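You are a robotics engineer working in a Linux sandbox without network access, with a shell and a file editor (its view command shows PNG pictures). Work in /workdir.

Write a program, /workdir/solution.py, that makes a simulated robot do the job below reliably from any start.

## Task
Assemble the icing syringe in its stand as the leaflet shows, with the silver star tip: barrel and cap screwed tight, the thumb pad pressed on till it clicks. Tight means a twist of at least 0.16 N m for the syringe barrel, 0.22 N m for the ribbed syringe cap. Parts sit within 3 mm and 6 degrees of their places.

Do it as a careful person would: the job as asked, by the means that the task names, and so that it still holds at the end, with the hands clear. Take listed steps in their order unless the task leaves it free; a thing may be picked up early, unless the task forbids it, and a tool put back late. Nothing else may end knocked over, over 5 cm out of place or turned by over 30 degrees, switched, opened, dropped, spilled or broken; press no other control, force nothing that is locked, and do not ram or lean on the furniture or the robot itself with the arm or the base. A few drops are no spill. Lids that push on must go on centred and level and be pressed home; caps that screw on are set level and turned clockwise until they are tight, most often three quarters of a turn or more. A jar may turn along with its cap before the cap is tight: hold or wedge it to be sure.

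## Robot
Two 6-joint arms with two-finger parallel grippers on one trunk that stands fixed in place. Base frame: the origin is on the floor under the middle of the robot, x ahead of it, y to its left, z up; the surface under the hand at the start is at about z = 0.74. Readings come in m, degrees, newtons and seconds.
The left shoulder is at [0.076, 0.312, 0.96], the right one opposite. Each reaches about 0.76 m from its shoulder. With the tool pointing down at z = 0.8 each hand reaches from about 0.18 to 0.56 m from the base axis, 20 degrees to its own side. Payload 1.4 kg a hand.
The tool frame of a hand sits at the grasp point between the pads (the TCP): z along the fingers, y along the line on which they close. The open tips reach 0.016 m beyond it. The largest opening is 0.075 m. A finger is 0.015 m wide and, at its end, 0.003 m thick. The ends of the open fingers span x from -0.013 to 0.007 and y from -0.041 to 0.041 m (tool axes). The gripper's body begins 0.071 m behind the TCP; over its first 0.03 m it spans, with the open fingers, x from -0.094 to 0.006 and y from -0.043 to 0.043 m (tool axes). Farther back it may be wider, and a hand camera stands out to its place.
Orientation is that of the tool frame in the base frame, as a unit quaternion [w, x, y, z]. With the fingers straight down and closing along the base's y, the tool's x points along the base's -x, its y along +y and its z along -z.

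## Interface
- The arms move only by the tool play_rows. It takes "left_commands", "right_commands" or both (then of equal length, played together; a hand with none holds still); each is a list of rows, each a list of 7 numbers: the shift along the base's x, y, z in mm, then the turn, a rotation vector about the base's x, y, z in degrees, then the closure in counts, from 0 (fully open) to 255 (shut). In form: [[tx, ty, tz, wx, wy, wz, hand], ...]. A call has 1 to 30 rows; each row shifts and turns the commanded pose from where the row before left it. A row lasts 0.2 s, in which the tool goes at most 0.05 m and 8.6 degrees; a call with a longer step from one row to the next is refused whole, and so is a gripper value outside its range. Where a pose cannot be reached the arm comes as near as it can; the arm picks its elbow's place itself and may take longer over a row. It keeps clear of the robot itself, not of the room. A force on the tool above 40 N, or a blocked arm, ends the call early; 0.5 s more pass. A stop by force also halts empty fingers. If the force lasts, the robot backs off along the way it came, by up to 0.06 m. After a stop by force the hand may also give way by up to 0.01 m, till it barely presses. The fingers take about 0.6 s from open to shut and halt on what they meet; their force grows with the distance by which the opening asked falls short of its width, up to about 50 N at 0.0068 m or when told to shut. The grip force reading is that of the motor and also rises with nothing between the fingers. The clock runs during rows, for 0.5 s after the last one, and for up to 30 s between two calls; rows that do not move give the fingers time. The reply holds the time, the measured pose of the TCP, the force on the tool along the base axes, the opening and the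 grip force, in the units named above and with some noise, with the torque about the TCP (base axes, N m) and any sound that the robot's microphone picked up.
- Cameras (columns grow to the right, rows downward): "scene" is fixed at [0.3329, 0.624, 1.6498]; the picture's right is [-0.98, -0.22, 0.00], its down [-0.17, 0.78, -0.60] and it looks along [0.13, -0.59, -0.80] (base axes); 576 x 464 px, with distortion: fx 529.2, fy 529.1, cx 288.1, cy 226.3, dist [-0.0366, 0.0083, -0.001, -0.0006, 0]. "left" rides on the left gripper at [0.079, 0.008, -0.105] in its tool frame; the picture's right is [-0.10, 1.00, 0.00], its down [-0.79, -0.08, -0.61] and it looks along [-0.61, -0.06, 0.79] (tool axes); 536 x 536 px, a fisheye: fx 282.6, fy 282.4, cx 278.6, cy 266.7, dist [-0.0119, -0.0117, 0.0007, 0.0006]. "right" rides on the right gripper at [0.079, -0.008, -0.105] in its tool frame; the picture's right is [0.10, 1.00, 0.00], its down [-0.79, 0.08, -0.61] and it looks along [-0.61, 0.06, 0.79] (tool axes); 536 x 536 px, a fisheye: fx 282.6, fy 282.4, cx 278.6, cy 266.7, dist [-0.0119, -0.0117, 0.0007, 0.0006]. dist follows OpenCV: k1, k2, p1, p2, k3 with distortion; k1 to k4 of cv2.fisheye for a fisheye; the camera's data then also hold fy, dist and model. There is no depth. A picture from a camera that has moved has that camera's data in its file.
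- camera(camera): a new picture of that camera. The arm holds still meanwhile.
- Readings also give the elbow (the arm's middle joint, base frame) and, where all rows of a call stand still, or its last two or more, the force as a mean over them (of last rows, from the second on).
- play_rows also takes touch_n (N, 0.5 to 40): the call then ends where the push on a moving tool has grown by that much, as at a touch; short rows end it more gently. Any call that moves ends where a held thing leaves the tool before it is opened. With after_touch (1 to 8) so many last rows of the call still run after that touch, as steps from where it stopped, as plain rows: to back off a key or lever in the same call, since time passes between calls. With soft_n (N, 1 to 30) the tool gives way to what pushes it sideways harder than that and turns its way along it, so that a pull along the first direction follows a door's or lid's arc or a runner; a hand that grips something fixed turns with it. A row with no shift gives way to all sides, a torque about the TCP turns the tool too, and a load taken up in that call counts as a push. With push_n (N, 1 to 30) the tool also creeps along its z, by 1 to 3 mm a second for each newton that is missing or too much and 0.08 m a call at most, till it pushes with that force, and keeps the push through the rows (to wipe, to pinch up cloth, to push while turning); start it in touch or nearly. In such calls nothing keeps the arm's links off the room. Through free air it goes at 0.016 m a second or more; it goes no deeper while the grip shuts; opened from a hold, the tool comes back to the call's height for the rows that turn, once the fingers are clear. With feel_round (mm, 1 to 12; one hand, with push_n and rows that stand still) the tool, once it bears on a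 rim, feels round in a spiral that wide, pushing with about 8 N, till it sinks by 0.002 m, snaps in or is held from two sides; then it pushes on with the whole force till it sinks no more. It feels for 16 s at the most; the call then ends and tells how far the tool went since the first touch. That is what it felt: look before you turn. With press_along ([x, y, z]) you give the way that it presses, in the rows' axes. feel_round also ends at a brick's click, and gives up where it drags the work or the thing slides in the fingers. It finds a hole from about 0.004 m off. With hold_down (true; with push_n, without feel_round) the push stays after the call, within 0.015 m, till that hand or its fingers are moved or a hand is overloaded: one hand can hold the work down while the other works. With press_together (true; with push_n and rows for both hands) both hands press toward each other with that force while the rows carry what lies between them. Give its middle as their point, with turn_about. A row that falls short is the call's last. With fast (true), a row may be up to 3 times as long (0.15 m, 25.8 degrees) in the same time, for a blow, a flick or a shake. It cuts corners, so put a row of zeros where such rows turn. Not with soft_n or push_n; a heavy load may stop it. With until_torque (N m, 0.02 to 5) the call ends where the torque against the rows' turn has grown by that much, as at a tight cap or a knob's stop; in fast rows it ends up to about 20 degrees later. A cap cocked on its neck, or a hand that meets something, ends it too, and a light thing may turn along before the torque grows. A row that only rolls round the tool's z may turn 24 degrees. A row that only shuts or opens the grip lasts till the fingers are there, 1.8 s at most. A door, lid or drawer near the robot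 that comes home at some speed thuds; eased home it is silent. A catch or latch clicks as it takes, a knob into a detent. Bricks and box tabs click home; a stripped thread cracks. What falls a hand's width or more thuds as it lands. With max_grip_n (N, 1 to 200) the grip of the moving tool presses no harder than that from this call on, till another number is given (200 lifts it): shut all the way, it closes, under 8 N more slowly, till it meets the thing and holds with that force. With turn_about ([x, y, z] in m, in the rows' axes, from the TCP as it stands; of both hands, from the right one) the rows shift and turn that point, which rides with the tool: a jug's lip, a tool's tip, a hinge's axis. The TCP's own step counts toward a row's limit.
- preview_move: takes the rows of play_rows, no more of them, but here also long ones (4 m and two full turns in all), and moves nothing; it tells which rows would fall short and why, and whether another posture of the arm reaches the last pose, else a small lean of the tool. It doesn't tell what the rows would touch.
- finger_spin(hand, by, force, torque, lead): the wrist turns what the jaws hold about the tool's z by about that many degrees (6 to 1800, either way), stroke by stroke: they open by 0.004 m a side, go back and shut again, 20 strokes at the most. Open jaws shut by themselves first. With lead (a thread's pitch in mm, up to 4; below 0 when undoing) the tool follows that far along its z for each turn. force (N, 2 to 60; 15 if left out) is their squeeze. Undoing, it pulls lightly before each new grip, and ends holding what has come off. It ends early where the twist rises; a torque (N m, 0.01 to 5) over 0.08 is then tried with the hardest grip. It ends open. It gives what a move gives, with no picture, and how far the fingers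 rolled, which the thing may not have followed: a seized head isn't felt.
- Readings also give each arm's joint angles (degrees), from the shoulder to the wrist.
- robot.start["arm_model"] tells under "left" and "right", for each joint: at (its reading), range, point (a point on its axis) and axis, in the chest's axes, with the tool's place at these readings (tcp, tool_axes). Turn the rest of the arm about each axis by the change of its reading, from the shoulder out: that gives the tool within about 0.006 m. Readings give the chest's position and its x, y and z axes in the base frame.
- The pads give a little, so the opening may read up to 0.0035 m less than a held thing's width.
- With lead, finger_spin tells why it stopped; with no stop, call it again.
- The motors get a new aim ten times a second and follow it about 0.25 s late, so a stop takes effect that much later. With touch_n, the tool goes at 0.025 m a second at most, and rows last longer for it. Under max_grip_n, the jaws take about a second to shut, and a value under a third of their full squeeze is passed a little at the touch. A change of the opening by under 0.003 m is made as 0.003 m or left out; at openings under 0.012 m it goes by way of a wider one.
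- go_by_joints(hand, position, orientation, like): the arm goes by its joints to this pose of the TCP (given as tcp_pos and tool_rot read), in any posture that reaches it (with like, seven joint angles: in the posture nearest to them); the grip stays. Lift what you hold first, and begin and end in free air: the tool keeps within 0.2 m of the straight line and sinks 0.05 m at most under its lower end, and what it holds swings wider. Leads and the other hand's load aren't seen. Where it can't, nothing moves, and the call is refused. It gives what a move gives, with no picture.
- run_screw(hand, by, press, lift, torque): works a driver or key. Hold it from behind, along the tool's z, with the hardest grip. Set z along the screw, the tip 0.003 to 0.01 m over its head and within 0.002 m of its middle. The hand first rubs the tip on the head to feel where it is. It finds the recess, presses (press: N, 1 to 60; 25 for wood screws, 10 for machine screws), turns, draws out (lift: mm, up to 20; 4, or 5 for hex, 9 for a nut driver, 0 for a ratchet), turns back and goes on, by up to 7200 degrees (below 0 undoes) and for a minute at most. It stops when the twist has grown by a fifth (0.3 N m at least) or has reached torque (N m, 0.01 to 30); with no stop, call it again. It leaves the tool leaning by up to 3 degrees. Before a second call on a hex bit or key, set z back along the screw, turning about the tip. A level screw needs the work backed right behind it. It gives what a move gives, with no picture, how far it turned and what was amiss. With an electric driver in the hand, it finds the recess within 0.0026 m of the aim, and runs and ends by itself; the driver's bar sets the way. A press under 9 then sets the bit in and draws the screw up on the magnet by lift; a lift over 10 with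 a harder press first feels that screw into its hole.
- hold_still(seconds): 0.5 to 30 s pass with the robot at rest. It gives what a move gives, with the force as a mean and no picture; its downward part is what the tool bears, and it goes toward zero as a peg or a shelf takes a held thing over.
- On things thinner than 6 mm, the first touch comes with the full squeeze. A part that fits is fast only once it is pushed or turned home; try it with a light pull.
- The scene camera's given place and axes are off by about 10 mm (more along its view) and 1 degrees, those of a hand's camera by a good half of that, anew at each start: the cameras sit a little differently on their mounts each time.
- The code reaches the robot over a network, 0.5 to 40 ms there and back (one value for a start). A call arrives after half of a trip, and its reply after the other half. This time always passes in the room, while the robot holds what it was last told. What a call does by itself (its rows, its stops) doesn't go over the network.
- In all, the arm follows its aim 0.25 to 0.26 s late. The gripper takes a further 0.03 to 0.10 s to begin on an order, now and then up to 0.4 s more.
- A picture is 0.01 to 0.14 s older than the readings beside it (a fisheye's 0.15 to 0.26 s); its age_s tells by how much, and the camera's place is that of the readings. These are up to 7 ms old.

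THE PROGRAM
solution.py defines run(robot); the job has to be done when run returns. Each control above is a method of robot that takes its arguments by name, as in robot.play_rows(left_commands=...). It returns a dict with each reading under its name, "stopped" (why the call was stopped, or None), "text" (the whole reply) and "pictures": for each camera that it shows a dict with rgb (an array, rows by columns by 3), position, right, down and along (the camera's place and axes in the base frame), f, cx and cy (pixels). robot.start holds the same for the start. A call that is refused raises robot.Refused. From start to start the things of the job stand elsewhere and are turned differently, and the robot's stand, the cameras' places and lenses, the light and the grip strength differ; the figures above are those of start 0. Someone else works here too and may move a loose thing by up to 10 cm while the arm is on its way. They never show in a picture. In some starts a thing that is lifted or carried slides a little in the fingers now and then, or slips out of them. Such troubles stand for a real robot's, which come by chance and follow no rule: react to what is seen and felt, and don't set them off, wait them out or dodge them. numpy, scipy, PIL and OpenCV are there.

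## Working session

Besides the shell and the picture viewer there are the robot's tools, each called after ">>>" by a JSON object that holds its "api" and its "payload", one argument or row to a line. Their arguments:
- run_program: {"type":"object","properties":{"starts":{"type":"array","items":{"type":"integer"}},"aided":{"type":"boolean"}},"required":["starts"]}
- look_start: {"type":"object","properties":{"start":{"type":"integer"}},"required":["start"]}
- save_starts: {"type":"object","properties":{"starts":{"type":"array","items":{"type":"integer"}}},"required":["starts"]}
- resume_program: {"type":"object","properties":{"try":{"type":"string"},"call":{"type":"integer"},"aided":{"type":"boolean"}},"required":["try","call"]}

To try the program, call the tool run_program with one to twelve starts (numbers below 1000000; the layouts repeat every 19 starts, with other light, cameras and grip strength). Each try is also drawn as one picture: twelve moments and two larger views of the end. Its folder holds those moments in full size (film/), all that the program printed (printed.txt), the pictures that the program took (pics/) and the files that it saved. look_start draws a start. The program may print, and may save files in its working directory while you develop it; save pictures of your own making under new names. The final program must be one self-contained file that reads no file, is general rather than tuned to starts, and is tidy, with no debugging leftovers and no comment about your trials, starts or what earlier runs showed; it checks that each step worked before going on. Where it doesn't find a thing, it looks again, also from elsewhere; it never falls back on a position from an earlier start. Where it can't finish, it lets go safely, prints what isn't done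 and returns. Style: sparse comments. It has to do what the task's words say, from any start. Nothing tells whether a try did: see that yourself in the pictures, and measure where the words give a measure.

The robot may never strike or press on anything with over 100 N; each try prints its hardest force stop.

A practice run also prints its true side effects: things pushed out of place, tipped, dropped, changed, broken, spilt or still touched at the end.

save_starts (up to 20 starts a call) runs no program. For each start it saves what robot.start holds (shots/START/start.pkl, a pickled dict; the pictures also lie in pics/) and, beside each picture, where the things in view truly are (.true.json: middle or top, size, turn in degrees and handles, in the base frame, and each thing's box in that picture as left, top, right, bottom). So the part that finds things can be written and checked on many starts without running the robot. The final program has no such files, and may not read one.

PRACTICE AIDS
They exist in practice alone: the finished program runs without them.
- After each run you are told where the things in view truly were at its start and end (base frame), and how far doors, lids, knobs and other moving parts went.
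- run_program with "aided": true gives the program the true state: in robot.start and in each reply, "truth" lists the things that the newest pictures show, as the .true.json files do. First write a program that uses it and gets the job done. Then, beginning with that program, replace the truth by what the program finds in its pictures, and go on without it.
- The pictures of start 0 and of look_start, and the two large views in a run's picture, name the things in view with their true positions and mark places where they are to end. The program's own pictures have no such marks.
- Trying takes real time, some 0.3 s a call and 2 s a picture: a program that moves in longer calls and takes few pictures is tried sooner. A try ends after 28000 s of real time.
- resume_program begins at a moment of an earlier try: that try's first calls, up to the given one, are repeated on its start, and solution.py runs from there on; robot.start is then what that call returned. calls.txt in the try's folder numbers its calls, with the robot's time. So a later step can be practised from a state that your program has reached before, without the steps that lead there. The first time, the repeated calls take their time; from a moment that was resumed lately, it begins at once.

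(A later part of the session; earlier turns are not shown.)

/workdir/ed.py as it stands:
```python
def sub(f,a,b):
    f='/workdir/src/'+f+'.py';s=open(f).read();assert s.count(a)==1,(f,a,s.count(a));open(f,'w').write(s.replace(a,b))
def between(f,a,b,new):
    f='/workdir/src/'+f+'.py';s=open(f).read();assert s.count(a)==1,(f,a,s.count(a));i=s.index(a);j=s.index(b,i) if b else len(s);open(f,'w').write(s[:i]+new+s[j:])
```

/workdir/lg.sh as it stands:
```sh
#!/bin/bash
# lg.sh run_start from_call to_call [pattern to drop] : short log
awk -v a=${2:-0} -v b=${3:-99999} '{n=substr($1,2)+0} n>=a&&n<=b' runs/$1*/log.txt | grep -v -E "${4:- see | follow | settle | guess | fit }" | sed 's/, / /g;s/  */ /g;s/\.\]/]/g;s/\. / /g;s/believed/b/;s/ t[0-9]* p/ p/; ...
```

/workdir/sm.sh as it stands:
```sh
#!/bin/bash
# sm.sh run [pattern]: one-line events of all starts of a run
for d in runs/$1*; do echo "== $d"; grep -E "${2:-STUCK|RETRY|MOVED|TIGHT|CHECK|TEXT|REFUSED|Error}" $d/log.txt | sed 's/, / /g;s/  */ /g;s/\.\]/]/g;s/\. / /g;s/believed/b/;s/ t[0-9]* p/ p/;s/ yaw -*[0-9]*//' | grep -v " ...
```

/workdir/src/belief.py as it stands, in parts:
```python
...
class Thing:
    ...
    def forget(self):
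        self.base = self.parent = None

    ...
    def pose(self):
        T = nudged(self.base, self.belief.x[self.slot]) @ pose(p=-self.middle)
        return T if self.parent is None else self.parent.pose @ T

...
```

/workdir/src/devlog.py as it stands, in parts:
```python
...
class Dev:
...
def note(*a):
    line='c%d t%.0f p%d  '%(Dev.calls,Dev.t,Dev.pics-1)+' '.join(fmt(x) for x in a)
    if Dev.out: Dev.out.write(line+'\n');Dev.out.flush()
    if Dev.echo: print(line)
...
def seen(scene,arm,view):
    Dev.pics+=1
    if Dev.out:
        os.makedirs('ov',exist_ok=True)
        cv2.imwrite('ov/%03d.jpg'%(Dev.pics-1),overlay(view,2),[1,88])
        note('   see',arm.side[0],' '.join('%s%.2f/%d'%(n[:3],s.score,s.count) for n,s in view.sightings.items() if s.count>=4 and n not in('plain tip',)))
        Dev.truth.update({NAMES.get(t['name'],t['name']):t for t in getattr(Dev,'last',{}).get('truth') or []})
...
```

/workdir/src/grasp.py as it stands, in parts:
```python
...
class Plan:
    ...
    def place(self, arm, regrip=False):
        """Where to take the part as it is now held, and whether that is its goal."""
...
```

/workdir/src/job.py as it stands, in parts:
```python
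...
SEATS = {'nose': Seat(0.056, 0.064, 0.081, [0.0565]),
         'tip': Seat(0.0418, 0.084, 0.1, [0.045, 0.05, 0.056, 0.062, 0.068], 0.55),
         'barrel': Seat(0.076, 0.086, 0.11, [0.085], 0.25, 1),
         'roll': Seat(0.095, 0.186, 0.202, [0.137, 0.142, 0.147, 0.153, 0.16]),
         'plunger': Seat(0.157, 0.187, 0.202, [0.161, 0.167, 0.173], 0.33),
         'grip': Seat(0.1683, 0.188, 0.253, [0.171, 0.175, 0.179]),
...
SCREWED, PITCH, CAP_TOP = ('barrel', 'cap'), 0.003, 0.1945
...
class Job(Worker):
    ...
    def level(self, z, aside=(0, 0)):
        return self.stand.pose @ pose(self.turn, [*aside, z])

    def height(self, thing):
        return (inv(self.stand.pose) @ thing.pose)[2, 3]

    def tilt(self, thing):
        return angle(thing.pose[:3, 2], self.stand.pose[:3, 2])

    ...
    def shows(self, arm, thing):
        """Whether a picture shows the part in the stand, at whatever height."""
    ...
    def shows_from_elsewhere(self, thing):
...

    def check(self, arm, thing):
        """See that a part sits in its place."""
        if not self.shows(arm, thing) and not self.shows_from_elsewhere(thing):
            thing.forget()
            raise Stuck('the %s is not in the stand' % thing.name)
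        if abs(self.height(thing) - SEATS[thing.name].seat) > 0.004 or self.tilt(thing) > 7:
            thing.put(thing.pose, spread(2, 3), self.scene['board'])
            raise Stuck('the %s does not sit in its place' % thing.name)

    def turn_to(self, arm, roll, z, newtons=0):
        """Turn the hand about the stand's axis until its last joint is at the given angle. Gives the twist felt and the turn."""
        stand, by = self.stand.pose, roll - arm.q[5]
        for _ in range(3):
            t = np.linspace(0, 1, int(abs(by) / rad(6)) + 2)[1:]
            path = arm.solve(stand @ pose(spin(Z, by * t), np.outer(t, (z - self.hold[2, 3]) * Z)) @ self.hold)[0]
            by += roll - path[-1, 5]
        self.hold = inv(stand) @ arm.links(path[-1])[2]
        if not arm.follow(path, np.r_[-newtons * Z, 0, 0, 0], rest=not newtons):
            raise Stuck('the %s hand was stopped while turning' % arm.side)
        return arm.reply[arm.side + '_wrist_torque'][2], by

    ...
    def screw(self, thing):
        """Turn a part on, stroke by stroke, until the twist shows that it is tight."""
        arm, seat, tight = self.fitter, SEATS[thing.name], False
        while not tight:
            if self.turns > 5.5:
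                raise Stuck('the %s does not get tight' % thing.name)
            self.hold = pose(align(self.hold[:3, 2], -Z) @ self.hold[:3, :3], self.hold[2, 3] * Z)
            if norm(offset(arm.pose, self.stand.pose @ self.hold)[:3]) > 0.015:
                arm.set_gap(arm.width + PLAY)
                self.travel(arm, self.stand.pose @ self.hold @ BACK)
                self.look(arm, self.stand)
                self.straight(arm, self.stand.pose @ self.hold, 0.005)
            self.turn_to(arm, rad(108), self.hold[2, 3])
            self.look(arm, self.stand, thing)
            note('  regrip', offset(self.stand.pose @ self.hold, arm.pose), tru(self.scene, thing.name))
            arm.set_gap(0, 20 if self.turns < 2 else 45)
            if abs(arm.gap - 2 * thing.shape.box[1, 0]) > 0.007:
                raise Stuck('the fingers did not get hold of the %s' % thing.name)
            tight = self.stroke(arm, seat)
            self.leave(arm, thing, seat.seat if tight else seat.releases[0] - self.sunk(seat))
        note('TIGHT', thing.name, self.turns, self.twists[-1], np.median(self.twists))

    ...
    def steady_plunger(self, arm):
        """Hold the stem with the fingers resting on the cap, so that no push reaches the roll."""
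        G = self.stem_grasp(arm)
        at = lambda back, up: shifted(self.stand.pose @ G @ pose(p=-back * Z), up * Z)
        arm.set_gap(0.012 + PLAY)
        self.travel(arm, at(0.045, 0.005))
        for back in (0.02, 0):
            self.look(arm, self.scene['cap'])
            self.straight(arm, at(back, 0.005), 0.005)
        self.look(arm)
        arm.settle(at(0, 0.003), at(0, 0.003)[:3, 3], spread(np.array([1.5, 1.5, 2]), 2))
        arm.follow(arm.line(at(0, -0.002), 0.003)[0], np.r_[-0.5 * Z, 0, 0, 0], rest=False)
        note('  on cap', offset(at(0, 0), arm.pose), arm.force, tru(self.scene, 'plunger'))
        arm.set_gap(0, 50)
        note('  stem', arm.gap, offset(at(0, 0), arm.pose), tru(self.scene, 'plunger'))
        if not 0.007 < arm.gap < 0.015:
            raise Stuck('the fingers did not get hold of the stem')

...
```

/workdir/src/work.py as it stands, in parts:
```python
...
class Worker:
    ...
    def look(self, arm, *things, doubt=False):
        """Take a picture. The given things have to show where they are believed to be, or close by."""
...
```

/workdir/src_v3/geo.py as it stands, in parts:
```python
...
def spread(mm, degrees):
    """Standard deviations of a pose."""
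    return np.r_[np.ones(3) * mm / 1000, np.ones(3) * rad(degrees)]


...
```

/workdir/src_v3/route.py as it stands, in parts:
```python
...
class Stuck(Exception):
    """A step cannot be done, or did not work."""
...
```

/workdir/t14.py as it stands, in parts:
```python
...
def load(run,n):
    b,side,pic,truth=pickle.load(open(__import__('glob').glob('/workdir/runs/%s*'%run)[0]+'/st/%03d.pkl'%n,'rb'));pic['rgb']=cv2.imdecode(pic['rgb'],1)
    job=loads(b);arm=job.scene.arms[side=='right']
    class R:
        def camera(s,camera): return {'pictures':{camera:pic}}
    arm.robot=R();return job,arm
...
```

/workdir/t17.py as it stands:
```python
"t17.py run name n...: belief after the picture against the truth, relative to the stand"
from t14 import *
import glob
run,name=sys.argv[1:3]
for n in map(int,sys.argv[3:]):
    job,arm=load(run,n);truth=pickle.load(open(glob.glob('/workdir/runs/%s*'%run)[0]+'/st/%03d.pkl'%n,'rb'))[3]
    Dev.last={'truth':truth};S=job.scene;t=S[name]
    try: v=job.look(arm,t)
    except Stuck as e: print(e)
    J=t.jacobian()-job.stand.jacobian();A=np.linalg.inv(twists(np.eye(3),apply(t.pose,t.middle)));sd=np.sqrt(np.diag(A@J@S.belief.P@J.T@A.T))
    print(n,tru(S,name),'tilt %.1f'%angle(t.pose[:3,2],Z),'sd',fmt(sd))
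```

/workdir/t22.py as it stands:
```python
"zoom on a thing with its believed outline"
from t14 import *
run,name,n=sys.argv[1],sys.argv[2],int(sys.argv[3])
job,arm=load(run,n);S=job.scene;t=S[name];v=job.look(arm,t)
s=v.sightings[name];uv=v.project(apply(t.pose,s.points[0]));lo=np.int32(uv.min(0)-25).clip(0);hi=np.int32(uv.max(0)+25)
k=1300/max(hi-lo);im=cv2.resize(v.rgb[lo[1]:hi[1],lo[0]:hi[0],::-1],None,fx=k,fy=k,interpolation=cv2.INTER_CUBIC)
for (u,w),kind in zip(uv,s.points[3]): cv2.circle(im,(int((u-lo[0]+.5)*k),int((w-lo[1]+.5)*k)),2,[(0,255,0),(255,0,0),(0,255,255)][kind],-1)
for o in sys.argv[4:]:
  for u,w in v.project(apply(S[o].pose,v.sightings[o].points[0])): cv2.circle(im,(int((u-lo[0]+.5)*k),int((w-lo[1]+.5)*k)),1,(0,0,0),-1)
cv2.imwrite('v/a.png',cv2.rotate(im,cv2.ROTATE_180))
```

View /workdir/v/a.png

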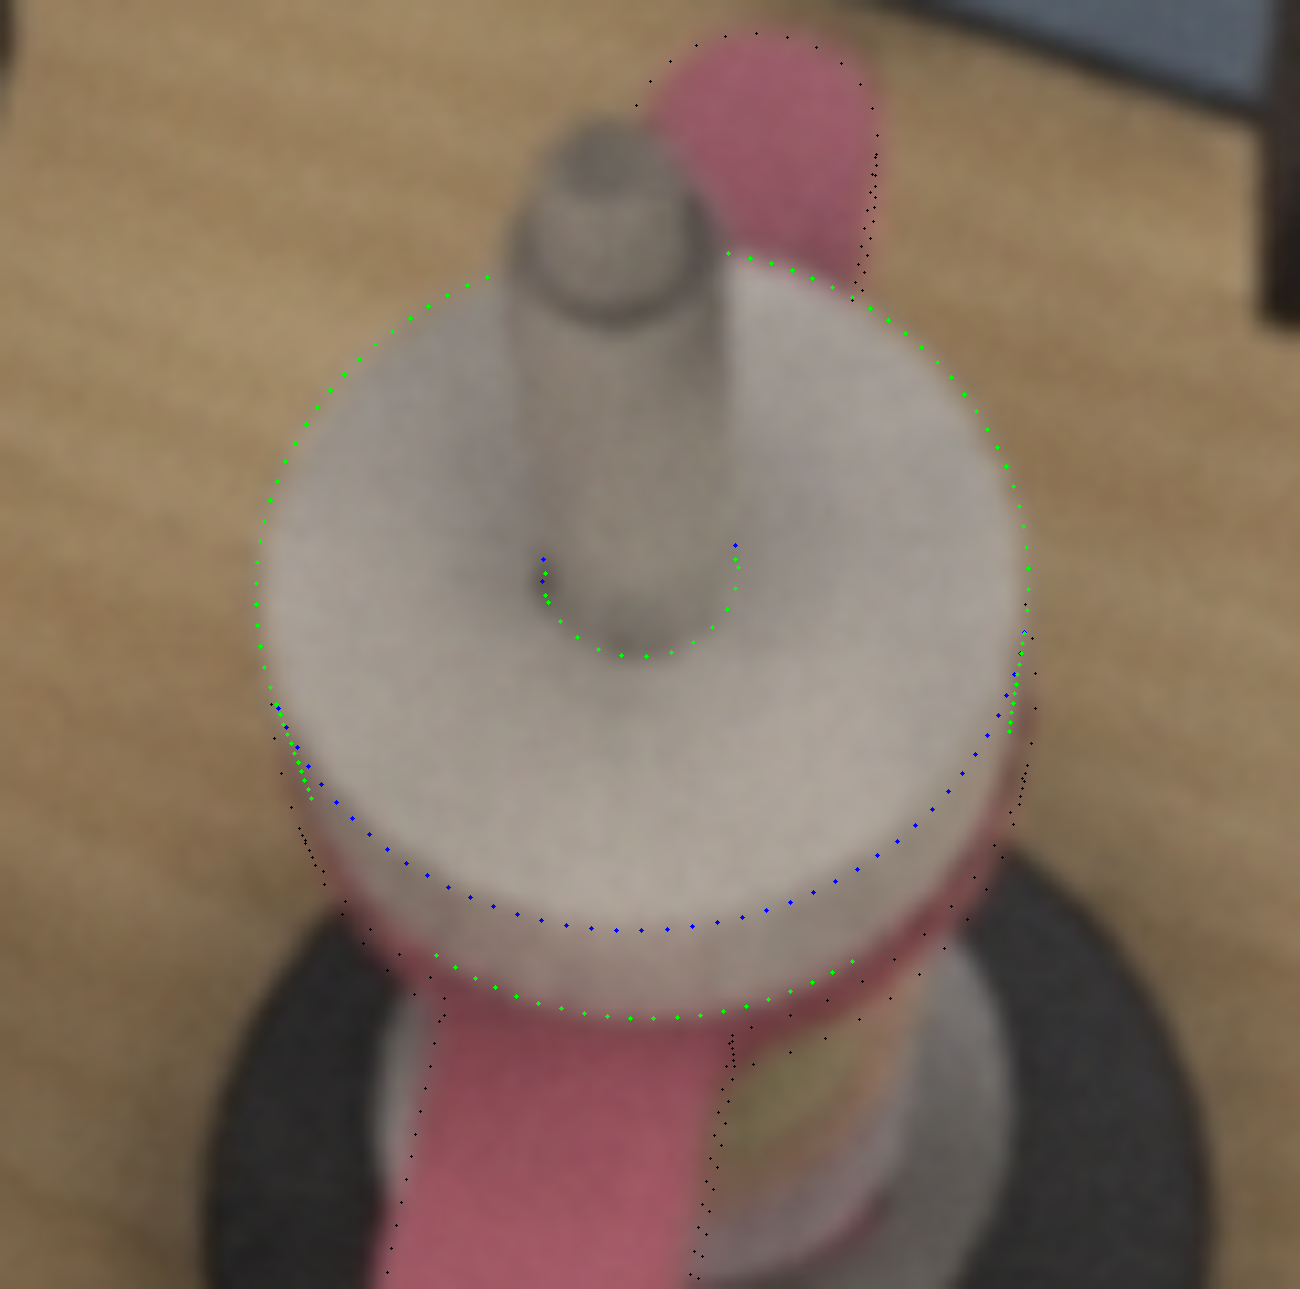

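```bash
cd /workdir && python - <<'E'
from ed import *
between('job',"    def check(self, arm, thing):","    def turn_to(",'''    def check(self, arm, thing):
        """See that a part sits in its place."""
        seat = SEATS[thing.name].seat
        if not self.shows(arm, thing) and not self.shows_from_elsewhere(thing):
            thing.forget()
            raise Stuck('the %s is not in the stand' % thing.name)
        if thing.name in SCREWED:
            thing.put(self.level(seat), spread(0.3, 0.5), self.stand)
        elif abs(self.height(thing) - seat) > 0.004 or self.tilt(thing) > 7:
            thing.put(thing.pose, spread(2, 3), self.scene['board'])
            raise Stuck('the %s does not sit in its place' % thing.name)

''')
sub('job','''        note('TIGHT', thing.name''','''        if self.turns < 2.4:
            raise Stuck('the %s jams on its thread' % thing.name)
        note('TIGHT', thing.name''')
sub('job','''            self.look(arm, self.scene['cap'])
''','''            seen = self.look(arm).sightings
            if not any(seen[name].score > 0.35 for name in ('barrel', 'grip', 'cap') if name in seen):
                raise Stuck('the syringe is not where it was')
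''')
E
sed -i 's/seen = self.look(arm).sightings/sightings = self.look(arm).sightings/; s/if not any(seen\[name\].score > 0.35 for name in (.barrel., .grip., .cap.) if name in seen):/if not any(sightings[name].score > 0.35 for name in ('"'barrel', 'grip', 'cap'"') if name in sightings):/' src/job.py; grep -n "sightings" src/job.py; python t17.py 043_start6 barrel 43; python -c "
import sys;sys.argv=['x']
from t14 import *
job,arm=load('043_start6',43);Dev.echo=True;job.look(arm,job.scene['barrel'],doubt=True);print(job.scene['barrel'].pose[2])"| cut -c1-100; cp -r src src_v4
```

```text
157:        if thing.name not in view.sightings:
160:        sighting, uv = view.sightings[thing.name], view.project(apply(thing.pose, thing.shape.skin[:600]))
282:            sightings = self.look(arm).sightings
283:            if not any(sightings[name].score > 0.35 for name in ('barrel', 'grip', 'cap') if name in sightings):
43  barrel true [  35. -176.   56.] yaw 6 tilt 0, believed [34.8, -177.6, 56.5] tilt 0.4 sd [1.1 0.4 0.6 | 0.3 0.3 5.0]
c0 t0 p-1        fit 0 0.546
c0 t0 p0        guess barrel 0.1442 0.4982 561.9 [0.1 0.1 -0.6 | -0.1 -0.3 -0.2]
c0 t0 p0        guess barrel 0.1442 0.4982 561.9 [0.1 0.1 -0.6 | -0.1 -0.3 -0.2]
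c0 t0 p0        guess barrel 0.1442 0.4985 561.9 [0.1 0.0 -0.6 | -0.1 -0.3 -0.2]
c0 t0 p0        guess barrel 0.1442 0.4997 563.6 [0.1 0.1 -0.6 | -0.1 -0.3 -0.2]
c0 t0 p0        guess barrel 0.1442 0.2271 576.7 [0.0 0.0 0.0 | 0.0 -0.0 0.0]
c0 t0 p0        guess barrel 0.1442 0.1944 560 [0.0 0.0 0.0 | 0.0 -0.0 0.0]
c0 t0 p0        guess barrel 0.4997 0.5058 552.3 [0.3 0.1 -0.5 | 0.0 -0.0 -0.0]
c0 t0 p0        guess barrel 0.4997 0.2911 506.3 [-0.0 0.0 0.0 | 0.0 0.0 0.0]
c0 t0 p0        guess barrel 0.4997 0.3213 580.4 [1.4 0.3 -1.3 | 0.2 -0.7 -0.2]
c0 t0 p0        guess barrel 0.4997 0.2922 473.1 [-0.0 0.0 0.0 | 0.0 -0.0 0.0]
c0 t0 p0        guess barrel 0.4997 0.3075 467.3 [1.2 0.1 5.9 | 0.2 -0.4 -0.4]
c0 t0 p0        guess barrel 0.4997 0.1234 539.1 [-0.0 0.0 0.0 | 0.0 -0.0 0.0]
c0 t0 p0     watch barrel 0.7688 563.6
[7.59653913e-04 7.09877214e-03 9.99974515e-01 7.39719796e-01]
```

>>> {"api": "run_program", "payload": {
  "starts": [0,3,4,5,6,7],
  "aided": true
}}

```text
start 0: the program ran to its end; ended at 1163 s after 677 calls; force stops 0; side effects: none; picture: runs/044_start0/film.png
truly, at the start (base frame, m): syringe stand middle [0.522, 0.05, 0.782], turned -90.0 degrees; six-sided syringe nose middle [0.465, 0.177, 0.765], turned 93.0 degrees; collared star tip middle [0.477, 0.259, 0.776], turned -77.0 degrees; chilled buttercream roll middle [0.458, 0.329, 0.781], turned 102.0 degrees; syringe plunger middle [0.573, -0.052, 0.792], turned 80.0 degrees; winged finger grip middle [0.579, -0.148, 0.754], turned -88.0 degrees; syringe barrel middle [0.555, 0.341, 0.772], turned 132.0 degrees; ribbed syringe cap middle [0.494, -0.171, 0.758], turned -167.0 degrees; thumb pad middle [0.632, -0.308, 0.75], turned 34.0 degrees; collared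 plain tip middle [0.522, 0.287, 0.781], turned -90.0 degrees
truly, at the end (base frame, m): syringe stand middle [0.272, -0.033, 0.772], turned -121.0 degrees; six-sided syringe nose middle [0.272, -0.033, 0.811], turned -122.0 degrees; collared star tip middle [0.273, -0.033, 0.808], turned -117.0 degrees; chilled buttercream roll middle [0.273, -0.034, 0.866], turned 39.0 degrees; syringe plunger middle [0.272, -0.033, 0.939], turned 91.0 degrees; winged finger grip middle [0.272, -0.033, 0.913], turned 179.0 degrees; syringe barrel middle [0.272, -0.033, 0.872], turned -177.0 degrees; ribbed syringe cap middle [0.272, -0.033, 0.926], turned 24.0 degrees; thumb pad middle [0.299, 0.224, 0.75], turned -106.0 degrees; collared plain tip middle [0.522, 0.287, 0.781], turned -90.0 degrees
NOT DONE pad the stem of the plunger is out of reach
OFF: pad[  27.  257. -233.]

start 3: the program ran to its end; ended at 1060 s after 617 calls; force stops 0; side effects: none; picture: runs/044_start3/film.png
truly, at the start (base frame, m): syringe stand middle [0.546, 0.006, 0.782], turned 11.0 degrees; six-sided syringe nose middle [0.568, 0.138, 0.765], turned 51.0 degrees; collared star tip middle [0.439, 0.16, 0.766], turned 114.0 degrees; chilled buttercream roll middle [0.458, 0.353, 0.781], turned -37.0 degrees; syringe plunger middle [0.637, -0.107, 0.766], turned 111.0 degrees; winged finger grip middle [0.461, -0.224, 0.754], turned -59.0 degrees; syringe barrel middle [0.545, 0.291, 0.772], turned 47.0 degrees; ribbed syringe cap middle [0.516, -0.333, 0.758], turned 118.0 degrees; thumb pad middle [0.59, -0.323, 0.76], turned 154.0 degrees; syringe parts board middle [0.522, 0.0, 0.763], turned -90.0 degrees; collared plain tip middle [0.522, 0.237, 0.781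], turned -90.0 degrees
truly, at the end (base frame, m): syringe stand middle [0.259, -0.042, 0.772], turned 54.0 degrees; six-sided syringe nose middle [0.259, -0.042, 0.811], turned -7.0 degrees; collared star tip middle [0.259, -0.043, 0.808], turned 49.0 degrees; chilled buttercream roll middle [0.26, -0.043, 0.866], turned -113.0 degrees; syringe plunger middle [0.259, -0.043, 0.939], turned -149.0 degrees; winged finger grip middle [0.259, -0.042, 0.913], turned -3.0 degrees; syringe barrel middle [0.259, -0.042, 0.872], turned 107.0 degrees; ribbed syringe cap middle [0.259, -0.042, 0.926], turned -13.0 degrees; thumb pad middle [0.259, -0.043, 0.983], turned -106.0 degrees; collared plain tip middle [0.522, 0.237, 0.78], turned -90.0 degrees
ALL IN PLACE

start 4: the program ran to its end; ended at 955 s after 576 calls; force stops 0; side effects: none; picture: runs/044_start4/film.png
truly, at the start (base frame, m): syringe stand middle [0.522, -0.1, 0.782], turned -90.0 degrees; six-sided syringe nose middle [0.465, 0.011, 0.765], turned -111.0 degrees; collared star tip middle [0.574, 0.129, 0.776], turned -22.0 degrees; chilled buttercream roll middle [0.481, 0.187, 0.781], turned -4.0 degrees; syringe plunger middle [0.553, -0.195, 0.792], turned 52.0 degrees; winged finger grip middle [0.522, -0.303, 0.754], turned -30.0 degrees; syringe barrel middle [0.687, 0.352, 0.762], turned -157.0 degrees; ribbed syringe cap middle [0.586, -0.471, 0.758], turned -93.0 degrees; thumb pad middle [0.435, -0.429, 0.75], turned 12.0 degrees; syringe parts board middle [0.522, -0.1, 0.763], turned -90.0 degrees; collared plain tip middle [0.522, 0.137, 0.781], turned -90.0 degrees
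truly, at the end (base frame, m): syringe stand middle [0.261, -0.045, 0.772], turned -45.0 degrees; six-sided syringe nose middle [0.261, -0.045, 0.811], turned 134.0 degrees; collared star tip middle [0.261, -0.045, 0.808], turned -73.0 degrees; chilled buttercream roll middle [0.261, -0.045, 0.866], turned -18.0 degrees; syringe plunger middle [0.261, -0.045, 0.939], turned 99.0 degrees; winged finger grip middle [0.261, -0.045, 0.913], turned -31.0 degrees; syringe barrel middle [0.261, -0.045, 0.872], turned 37.0 degrees; ribbed syringe cap middle [0.261, -0.045, 0.926], turned -130.0 degrees; thumb pad middle [0.261, -0.045, 0.983], turned 118.0 degrees; collared plain tip middle [0.522, 0.137, 0.78], turned -90.0 degrees
ALL IN PLACE

start 5: the program ran to its end; ended at 1078 s after 666 calls; force stops 0; side effects: none; picture: runs/044_start5/film.png
truly, at the start (base frame, m): syringe stand middle [0.587, -0.005, 0.782], turned 83.0 degrees; six-sided syringe nose middle [0.522, 0.115, 0.765], turned -90.0 degrees; collared star tip middle [0.476, 0.062, 0.776], turned -38.0 degrees; chilled buttercream roll middle [0.589, 0.328, 0.781], turned 180.0 degrees; syringe plunger middle [0.552, -0.108, 0.792], turned -43.0 degrees; winged finger grip middle [0.459, -0.202, 0.754], turned 128.0 degrees; syringe barrel middle [0.503, 0.381, 0.772], turned -112.0 degrees; ribbed syringe cap middle [0.581, -0.349, 0.758], turned 88.0 degrees; thumb pad middle [0.522, -0.372, 0.76], turned -90.0 degrees; collared plain tip middle [0.522, 0.237, 0.781], turned -90.0 degrees; syringe parts board middle [0.522, 0.0, 0.763], turned -90.0 degrees
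truly, at the end (base frame, m): syringe stand middle [0.27, -0.036, 0.772], turned 42.0 degrees; six-sided syringe nose middle [0.27, -0.036, 0.811], turned 41.0 degrees; collared star tip middle [0.27, -0.037, 0.808], turned 50.0 degrees; chilled buttercream roll middle [0.271, -0.037, 0.866], turned 130.0 degrees; syringe plunger middle [0.27, -0.036, 0.939], turned -17.0 degrees; winged finger grip middle [0.271, -0.036, 0.913], turned 162.0 degrees; syringe barrel middle [0.27, -0.036, 0.872], turned 139.0 degrees; ribbed syringe cap middle [0.27, -0.036, 0.926], turned -56.0 degrees; thumb pad middle [0.27, -0.036, 0.983], turned 2.0 degrees; collared plain tip middle [0.522, 0.237, 0.78], turned -90.0 degrees
ALL IN PLACE

start 6: the program crashed; ended at 1205 s after 694 calls; force stops 0; side effects: syringe nose on the floor; syringe star tip on the floor; syringe barrel on the floor; syringe cream on the floor; syringe plunger on the floor; syringe grip on the floor; picture: runs/044_start6/film.png
truly, at the start (base frame, m): syringe stand middle [0.524, -0.106, 0.782], turned 89.0 degrees; six-sided syringe nose middle [0.484, 0.183, 0.76], turned -179.0 degrees; collared star tip middle [0.511, 0.097, 0.776], turned 53.0 degrees; chilled buttercream roll middle [0.55, 0.274, 0.781], turned -130.0 degrees; syringe plunger middle [0.638, -0.204, 0.792], turned -35.0 degrees; winged finger grip middle [0.496, -0.291, 0.753], turned -79.0 degrees; syringe barrel middle [0.629, 0.321, 0.769], turned 142.0 degrees; ribbed syringe cap middle [0.572, -0.4, 0.758], turned -90.0 degrees; thumb pad middle [0.608, -0.541, 0.75], turned -35.0 degrees
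truly, at the end (base frame, m): syringe stand middle [0.378, -0.01, 0.772], turned 24.0 degrees; syringe plunger middle [0.08, -0.406, 0.023], turned -159.0 degrees; winged finger grip middle [0.063, -0.36, 0.025], turned -159.0 degrees; thumb pad middle [0.485, -0.368, 0.756], turned 146.0 degrees
Traceback (most recent call last):
  File "/workdir/src/job.py", line 361, in do
    self.place_stand()
    ~~~~~~~~~~~~~~~~^^
  File "/workdir/src/job.py", line 62, in place_stand
    self.set_down(arm, T)
    ~~~~~~~~~~~~~^^^^^^^^
  File "/workdir/src/work.py", line 130, in set_down
    self.travel(arm, self.tool_for(arm, shifted(T, 0.03 * Z)))
    ~~~~~~~~~~~^^^^^^^^^^^^^^^^^^^^^^^^^^^^^^^^^^^^^^^^^^^^^^^
  File "/workdir/src/work.py", line 49, in travel
    raise Stuck('the %s arm was stopped on its way' % arm.side)
route.Stuck: the left arm was stopped on its way

During handling of the above exception, another exception occurred:

Traceback (most recent call last):
  File "solution.py", line 14, in run
    checkpoint(w,n);w.do(n);note('DONE',n,tru(w.scene,n))
                    ~~~~^^^
  File "/workdir/src/job.py", line 368, in do
    self.clear_hands()
    ~~~~~~~~~~~~~~~~^^
  File "/workdir/src/job.py", line 353, in clear_hands
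    self.withdraw(arm)
    ~~~~~~~~~~~~~^^^^^
  File "/workdir/src/work.py", line 73, in withdraw
    clear = Room(self.scene, arm).around(backs, 0) > 0.012
            ~~~~^^^^^^^^^^^^^^^^^
  File "/workdir/src/route.py", line 30, in __init__
    clouds = [apply(t.pose, np.r_[t.shape.skin[:int(t.size * 8000)], t.shape.P[::4]]) for t in things]
                    ^^^^^^
  File "/workdir/src/belief.py", line 56, in pose
    return T if self.parent is None else self.parent.pose @ T
                                         ^^^^^^^^^^^^^^^^
  File "/workdir/src/belief.py", line 55, in pose
    T = nudged(self.base, self.belief.x[self.slot]) @ pose(p=-self.middle)
        ~~~~~~^^^^^^^^^^^^^^^^^^^^^^^^^^^^^^^^^^^^^
  File "/workdir/src/geo.py", line 67, in nudged
    return pose(rot(d[3:]) @ T[:3, :3], T[:3, 3] + d[:3])
                             ~^^^^^^^^
TypeError: 'NoneType' object is not subscriptable

start 7: the program ran to its end; ended at 925 s after 543 calls; force stops 0; side effects: none; picture: runs/044_start7/film.png
truly, at the start (base frame, m): syringe stand middle [0.558, 0.001, 0.78], turned -100.0 degrees; six-sided syringe nose middle [0.383, 0.22, 0.76], turned -3.0 degrees; collared star tip middle [0.395, 0.327, 0.766], turned 176.0 degrees; chilled buttercream roll middle [0.589, 0.387, 0.756], turned 90.0 degrees; syringe plunger middle [0.6, -0.282, 0.773], turned -157.0 degrees; winged finger grip middle [0.491, -0.194, 0.754], turned -31.0 degrees; syringe barrel middle [0.467, 0.417, 0.769], turned 130.0 degrees; ribbed syringe cap middle [0.472, -0.3, 0.758], turned -90.0 degrees; thumb pad middle [0.478, -0.411, 0.751], turned 11.0 degrees; collared plain tip middle [0.472, 0.237, 0.781], turned -90.0 degrees; syringe parts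 board middle [0.472, 0.0, 0.763], turned -90.0 degrees
truly, at the end (base frame, m): syringe stand middle [0.277, -0.043, 0.772], turned -60.0 degrees; six-sided syringe nose middle [0.277, -0.043, 0.811], turned 60.0 degrees; collared star tip middle [0.278, -0.043, 0.808], turned 112.0 degrees; chilled buttercream roll middle [0.277, -0.042, 0.866], turned 136.0 degrees; syringe plunger middle [0.278, -0.043, 0.939], turned -77.0 degrees; winged finger grip middle [0.278, -0.043, 0.913], turned -135.0 degrees; syringe barrel middle [0.277, -0.043, 0.872], turned 115.0 degrees; ribbed syringe cap middle [0.277, -0.043, 0.926], turned -66.0 degrees; thumb pad middle [0.278, -0.043, 0.983], turned -151.0 degrees; collared plain tip middle [0.472, 0.237, 0.78], turned -90.0 degrees
ALL IN PLACE
```

```bash
cd /workdir; N=22 ./sm.sh 044 "STUCK|RETRY|MOVED|TIGHT|TEXT|wriggled" 125
```

```text
== runs/044_start0
c237 p55 TIGHT barrel 3.034 0.7 0.09
c460 p93 TIGHT cap 3.043 0.44 0.08
c523 p106 STUCK the pad did not click
c532 p106 TEXT play_rows None heard: thud
c551 p114 STUCK the stem of the plunger is out of reach
c581 p124 STUCK the stem of the plunger is out of reach
c611 p134 STUCK the stem of the plunger is out of reach
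c637 p142 STUCK the stem of the plunger is out of reach
c667 p152 STUCK the stem of the plunger is out of reach
c677 t1163 p152  OFF: pad[  27.  257. -233.]
== runs/044_start3
c82 p26 wriggled [-1.1 1.4 0.7 | 0.7 -1.2 -3.8] nose true [ 0 0 72] tilt 1 b [-1.4 1.0 72.5]
c179 p51 MOVED [0.8 -2.7 -1.1 | 0.3 -0.3 16.1]
c291 p64 TIGHT barrel 3.033 0.6 0.09
c384 p87 STUCK the plunger is not where it was
c560 p120 TIGHT cap 3.04 0.54 0.09
c608 p133 TEXT play_rows None heard: snap
c617 t1060 p133  ALL IN PLACE
== runs/044_start4
c272 p55 TIGHT barrel 3.025 0.57 0.08
c434 p94 wriggled [0.2 -0.1 -2.6 | -0.4 0.4 -1.6] cap true [ 0 -1 213] tilt 2 b [0.2 -0.2 212.3]
c517 p101 TIGHT cap 3.041 0.49 0.08
c568 p114 TEXT play_rows None heard: snap
c576 t955 p114  ALL IN PLACE
== runs/044_start5
c32 p14 TEXT go_by_joints stopped (left hand): the arm was blocked; the commanded pose is now the measured one stopped (left 
c33 p14 STUCK the left arm cannot go straight on
c43 p14 TEXT go_by_joints stopped (left hand): the arm was blocked; the commanded pose is now the measured one stopped (left 
c44 p14 STUCK the left arm was stopped on its way
c60 p14 TEXT go_by_joints None heard: thud
c176 p34 wriggled [-0.2 -0.1 -1.7 | -0.3 -0.1 -2.9] nose true [ 0 0 71] tilt 1 b [-0.2 -0.1 70.5]
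c367 p71 TIGHT barrel 3.032 0.58 0.09
c576 p109 TIGHT cap 3.043 0.46 0.09
c581 p111 STUCK the pad is not where it was
c657 p133 TEXT play_rows None heard: snap
c666 t1078 p133  ALL IN PLACE
== runs/044_start6
c147 p39 TEXT play_rows stopped in row 8 (left hand): the held thing left the tool; the commanded pose is now the measured on
c148 p39 STUCK the left arm was stopped on its way
c316 p74 TIGHT barrel 3.026 0.57 0.085
c323 p76 STUCK the roll is not where it was
c560 p123 TIGHT cap 3.04 0.5 0.08
c614 p134 TEXT play_rows None heard: thud
c624 p137 STUCK the pad is not in the stand
c631 p137 TEXT play_rows None heard: thud
c632 p137 TEXT play_rows None heard: thud thud
c686 p150 TEXT go_by_joints stopped (left hand): the held thing left the tool; the commanded pose is now the measured one hea
c687 p150 STUCK the left arm was stopped on its way
c691 t1203 p150        follow r 6 miss [0.14, 0.14, -0.36, 0
  File "/workdir/src/job.py", line 368, in do
    self.clear_hands()
    ~~~~~~~~~~~~~~~~^^
  File "/workdir/src/job.py", line 353, in clear_hands
    self.withdraw(arm)
== runs/044_start7
c263 p55 TIGHT barrel 3.026 0.44 0.08
c484 p93 TIGHT cap 3.036 0.47 0.07
c533 p106 TEXT play_rows None heard: snap
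c542 t925 p106  ALL IN PLACE
```

View /workdir/runs/044_start6/film.png

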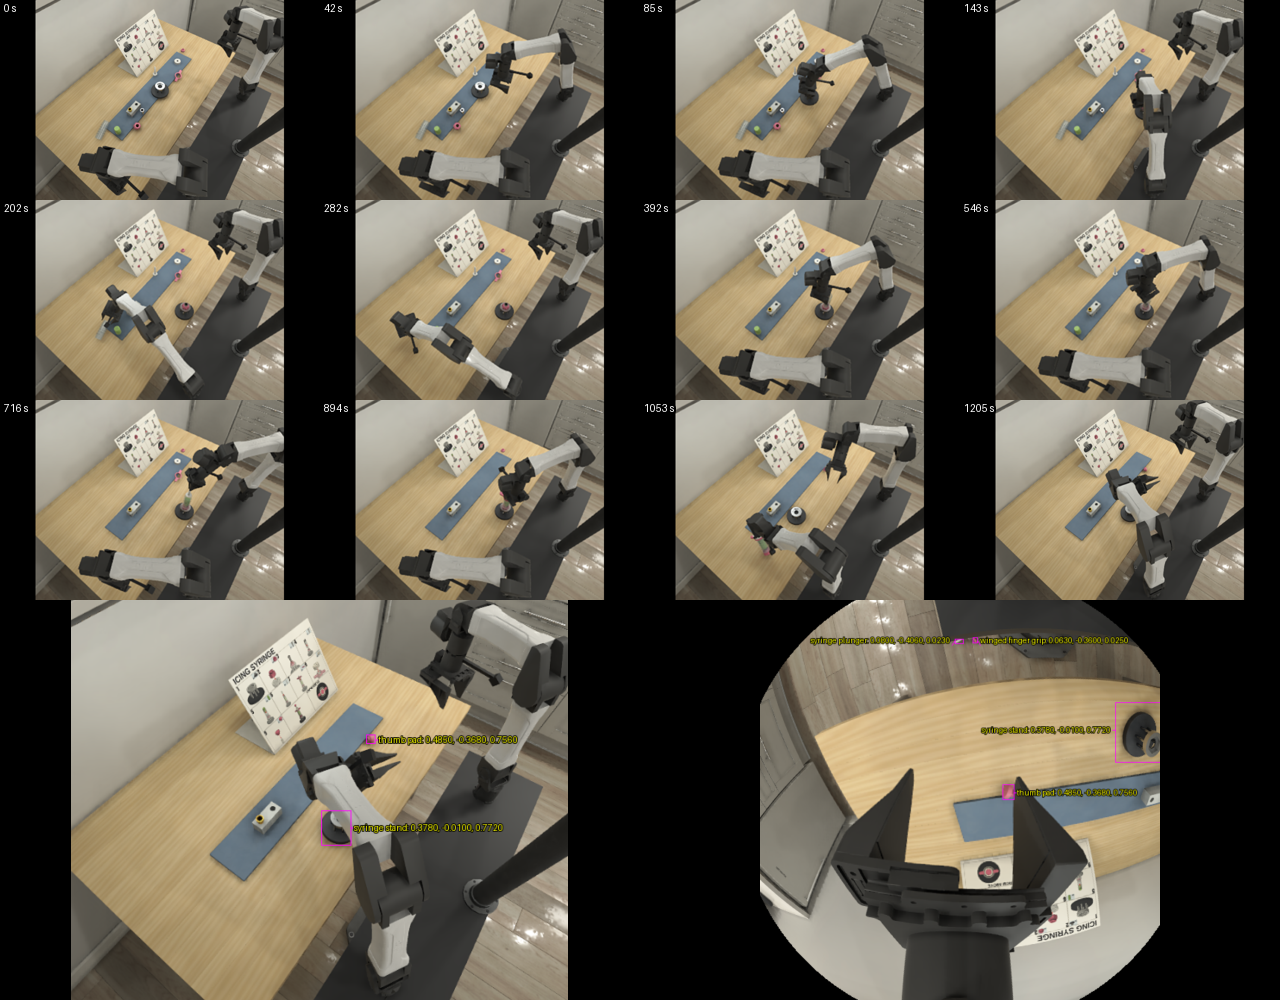

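```bash
cd /workdir && N=60 W=140 ./lg.sh 044_start0 461 555 "follow|settle|fit | see |guess|watch|found|rivals|^c[0-9]* t[0-9]* p[0-9]*  [a-z]* [0-9]* \[" ; echo; N=60 W=140 ./lg.sh 044_start6 561 640 "follow|settle|fit | see |guess|watch|found|rivals|^c[0-9]* t[0-9]* p[0-9]*  [a-z]* [0-9]* \["
```

```text
c462 p94 CHECK cap 0.8083 143.7 0 [-0.1 -0.2 -1.0 | -0.8 1.4 -0.0] cap true [ 0 0 186] tilt 0 b [0.0 -0.3 185.0]
c462 p94 DONE cap cap true [ 0 0 186] tilt 0 b [-0.1 -0.1 186.0]
c462 p94 === checkpoint pad
c462 p94 pick pad right 2.101 beta 24 [-0.0039 0.0011 0.028 ]
c470 p97 gap 0.0307 0.032 21.2
c472 p98 in hand [4.3 0.1 -3.3 | -0.3 7.6 0.2] gap 0.0307 up 0.03041
c472 p98 place True 1.073
c484 p101 on cap [0.3 -0.7 -0.1 | -0.3 -0.3 -0.0] [0.6 0.9 3.3] plunger true [ 1 -1 199] tilt 0 b [-0.4 -0.5 199.6]
c485 p101 stem 0.0108 [-0.1 -0.9 -0.0 | -0.5 -0.5 -0.1] plunger true [ 1 0 199] tilt 1 b [-0.4 -0.5 199.6]
c490 p103 above [-0.7 -0.2 4.7 | 0.6 -0.5 0.1] pad true [ -1 4 260] tilt 172 b [-1.7 -0.3 255.6]
c491 p103 landed [0.7 -0.5 -4.0 | -0.6 0.6 -0.0] pad true [ -1 4 251] tilt 172 b [-0.1 -0.4 247.0]
c492 p103 lowered 0.235 [-1.2 -0.1 2.0 | 0.3 -0.0 -0.3] 2.3 pad true [ -2 4 251] tilt 173 b [-2.1 -0.1 247.0]
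c498 p105 CHECK pad 0.4738 127.6 0 [-0.4 0.6 0.6 | -2.2 -0.7 -0.0] pad true [ -2 4 251] tilt 173 b [-1.5 1.3 245.0]
c515 p106 press 0 [-1.8 -6.5 10.3 | -0.7 -0.4 -0.5] [1.0 0.5 13.4] pad true [ -3 3 251] tilt 170 b [-2.4 3.3 242.6] plunger true [ -1 0 198]
c516 p106 press 5 [-3.1 -5.7 9.7 | -0.8 -0.4 0.3] [-0.3 -0.6 16.0] pad true [ -3 3 251] tilt 170 b [-2.4 3.3 242.6] plunger true [ -1 0 198]
c517 p106 press 10 [-1.7 -7.0 9.4 | -0.8 -0.5 -0.1] [1.5 0.9 20.1] pad true [ -3 2 251] tilt 170 b [-2.4 3.3 242.6] plunger true [ -1 0 198]
c518 p106 press 15 [-3.6 -5.9 8.9 | -0.8 -0.5 0.2] [1.0 -0.8 23.2] pad true [ -3 2 251] tilt 170 b [-2.4 3.3 242.6] plunger true [ -1 0 198]
c519 p106 press 19 [-2.1 -7.7 7.6 | -1.0 -0.3 -0.1] [-1.0 -1.4 24.1] pad true [ -3 2 251] tilt 170 b [-2.4 3.3 242.6] plunger true [ -1 0 19
c520 p106 press 23 [-3.8 -6.6 4.3 | -1.3 -0.0 0.2] [0.5 -0.9 29.7] pad true [ -3 2 251] tilt 170 b [-2.4 3.3 242.6] plunger true [ -1 0 198]
c521 p106 press 27 [-2.1 -7.8 3.2 | -1.5 -0.1 -0.1] [-0.4 -0.4 31.3] pad true [ -3 2 251] tilt 170 b [-2.4 3.3 242.6] plunger true [ -1 0 19
c522 p106 press 30 [-3.8 -6.7 3.0 | -1.5 0.0 0.2] [-1.1 -3.4 36.4] pad true [ -4 2 251] tilt 170 b [-2.4 3.3 242.6] plunger true [ -1 0 198]
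c523 p106 STUCK the pad did not click
c532 p106 TEXT play_rows None heard: thud
c551 p114 STUCK the stem of the plunger is out of reach

c562 p124 CHECK cap 0.7908 135.8 0 [0.0 0.0 -1.0 | -0.0 1.4 0.0] cap true [ 0 0 186] tilt 0 b [-0.0 -0.1 185.0]
c562 p124 DONE cap cap true [ 0 0 186] tilt 0 b [-0.3 -0.2 186.0]
c562 p124 === checkpoint pad
c562 p124 pick pad right 2.321 beta 36 [-0.0042 0.0042 0.027 ]
c582 p127 gap 0.0304 0.032 21.4
c584 p128 in hand [0.8 0.2 0.8 | -0.1 0.3 0.1] gap 0.0304 up 0.03102
c584 p128 place True 0.9795
c594 p131 on cap [0.7 -0.9 -0.4 | -0.5 -0.4 -0.0] [ 0.8 -0.1 2.8] plunger true [ 1 -1 199] tilt 0 b [-0.4 -0.5 199.4]
c595 p131 stem 0.0109 [1.0 -0.9 -0.3 | -0.6 -0.5 -0.0] plunger true [ 0 -1 199] tilt 0 b [-0.4 -0.5 199.4]
c608 p133 above [0.3 -0.3 3.4 | 0.5 -1.1 0.3] pad true [ 1 -4 264] tilt 178 b [-0.5 -0.5 254.3]
c609 p133 landed [1.0 -0.3 -4.5 | -0.3 0.1 0.4] pad true [ 2 -4 257] tilt 178 b [0.4 -0.3 246.5]
c610 p133 lowered 0.235 [-0.5 0.7 -0.1 | -0.2 0.2 -0.0] 1.6 pad true [ 2 -4 255] tilt 178 b [-1.0 0.6 244.9]
c614 p134 TEXT play_rows None heard: thud
c616 p135 CHECK pad 0.04698 115.2 0 [0.1 -0.1 -0.4 | 0.6 0.1 0.0] pad true [ 174 -295 16] tilt 90 b [-0.4 -0.3 244.1]
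c624 p137 STUCK the pad is not in the stand
c631 p137 TEXT play_rows None heard: thud
c632 p137 TEXT play_rows None heard: thud thud
```

```bash
cd /workdir && grep -E "found pad|^c[0-9]* t[0-9]* p[0-9]*  pad " runs/044_start{0,6}/log.txt | cut -c1-170 | head -20; N=12 ./lg.sh 044_start0 462 466 "follow|settle|fit "; python t22.py 044_start0 pad 95; cp v/a.png v/b.png;  python t22.py 044_start6 pad 125; python - <<'E'
import cv2,numpy as np
a,b=[cv2.resize(cv2.imread('/workdir/v/%s.png'%n),(700,700)) for n in 'ba']
cv2.imwrite('/workdir/v/a.png',np.hstack([a,b]))
E
```

```text
runs/044_start0/log.txt:c22 t49 p11  pad 0 [[0.63, -0.31]] [1.21] [1.25]
runs/044_start0/log.txt:c22 t49 p11  found pad 1.259 [ 0.6358 -0.3104  0.734 ] err [2, -2, -6] tilt 8 true 180
runs/044_start6/log.txt:c22 t48 p11  pad 0 [[0.6, -0.54]] [1.38] [1.24]
runs/044_start6/log.txt:c22 t48 p11  found pad 1.244 [ 0.6002 -0.5424  0.7336] err [-8, -1, -6] tilt 4 true 180
runs/044_start6/log.txt:c174 t267 p47  found pad 1.143 [ 0.6029 -0.5445  0.7329] err [-6, -3, -7] tilt 7 true 180
runs/044_start6/log.txt:c353 t614 p86  found pad 1.183 [ 0.6019 -0.5438  0.7327] err [-7, -2, -7] tilt 6 true 180
runs/044_start6/log.txt:c653 t1140 p146  pad 0 [[0.47, -0.37]] [0.96] [0.73]
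runs/044_start6/log.txt:c653 t1140 p146  pad 180 [[0.47, -0.37]] [0.89] [0.63]
runs/044_start6/log.txt:c653 t1140 p146  pad 53 [[0.47, -0.37]] [1.02 1.01 1.   0.96] [0.76 0.72 0.82]
runs/044_start6/log.txt:c653 t1140 p146  found pad 0.8175 [ 0.4844 -0.3748  0.7465] err [-7, -5, -2] tilt 42 true 90
c462 p94 see r tab0.90/111 boa0.86/334 lea0.52/95 sta0.79/191 nos0.13/42 bar0.42/37 rol0.43/9 plu0.37/119 gri0.61/132 cap0.81/143 pad0.79/33
c462 p94 watch stand 1.058 191.6
c462 p94 guess cap 0.8083 0.82 116 [0.2 -0.3 -2.1 | -1.5 2.0 -0.0]
c462 p94 guess cap 0.8083 0.8213 149.8 [-0.2 -0.3 -10.2 | -1.5 2.6 0.0]
c462 p94 guess cap 0.8083 0.04687 188 [-1.6 0.1 -0.6 | 0.6 3.3 -0.0]
c462 p94 CHECK cap 0.8083 143.7 0 [-0.1 -0.2 -1.0 | -0.8 1.4 -0.0] cap true [ 0 0 186] tilt 0 b [0.0 -0.3 185.0]
c462 p94 DONE cap cap true [ 0 0 186] tilt 0 b [-0.1 -0.1 186.0]
c462 p94 === checkpoint pad
c462 p94 pick pad right 2.101 beta 24 [-0.0039 0.0011 0.028 ]
c465 p95 see r tab0.60/44 boa0.97/46 lea0.39/123 pad0.40/119
c465 p95 guess pad 0.4017 0.5319 117.4 [1.0 0.4 0.4 | 0.5 -3.7 0.8]
c465 p95 guess pad 0.4017 0.5319 117.4 [1.0 0.4 0.4 | 0.5 -3.7 0.8]
```

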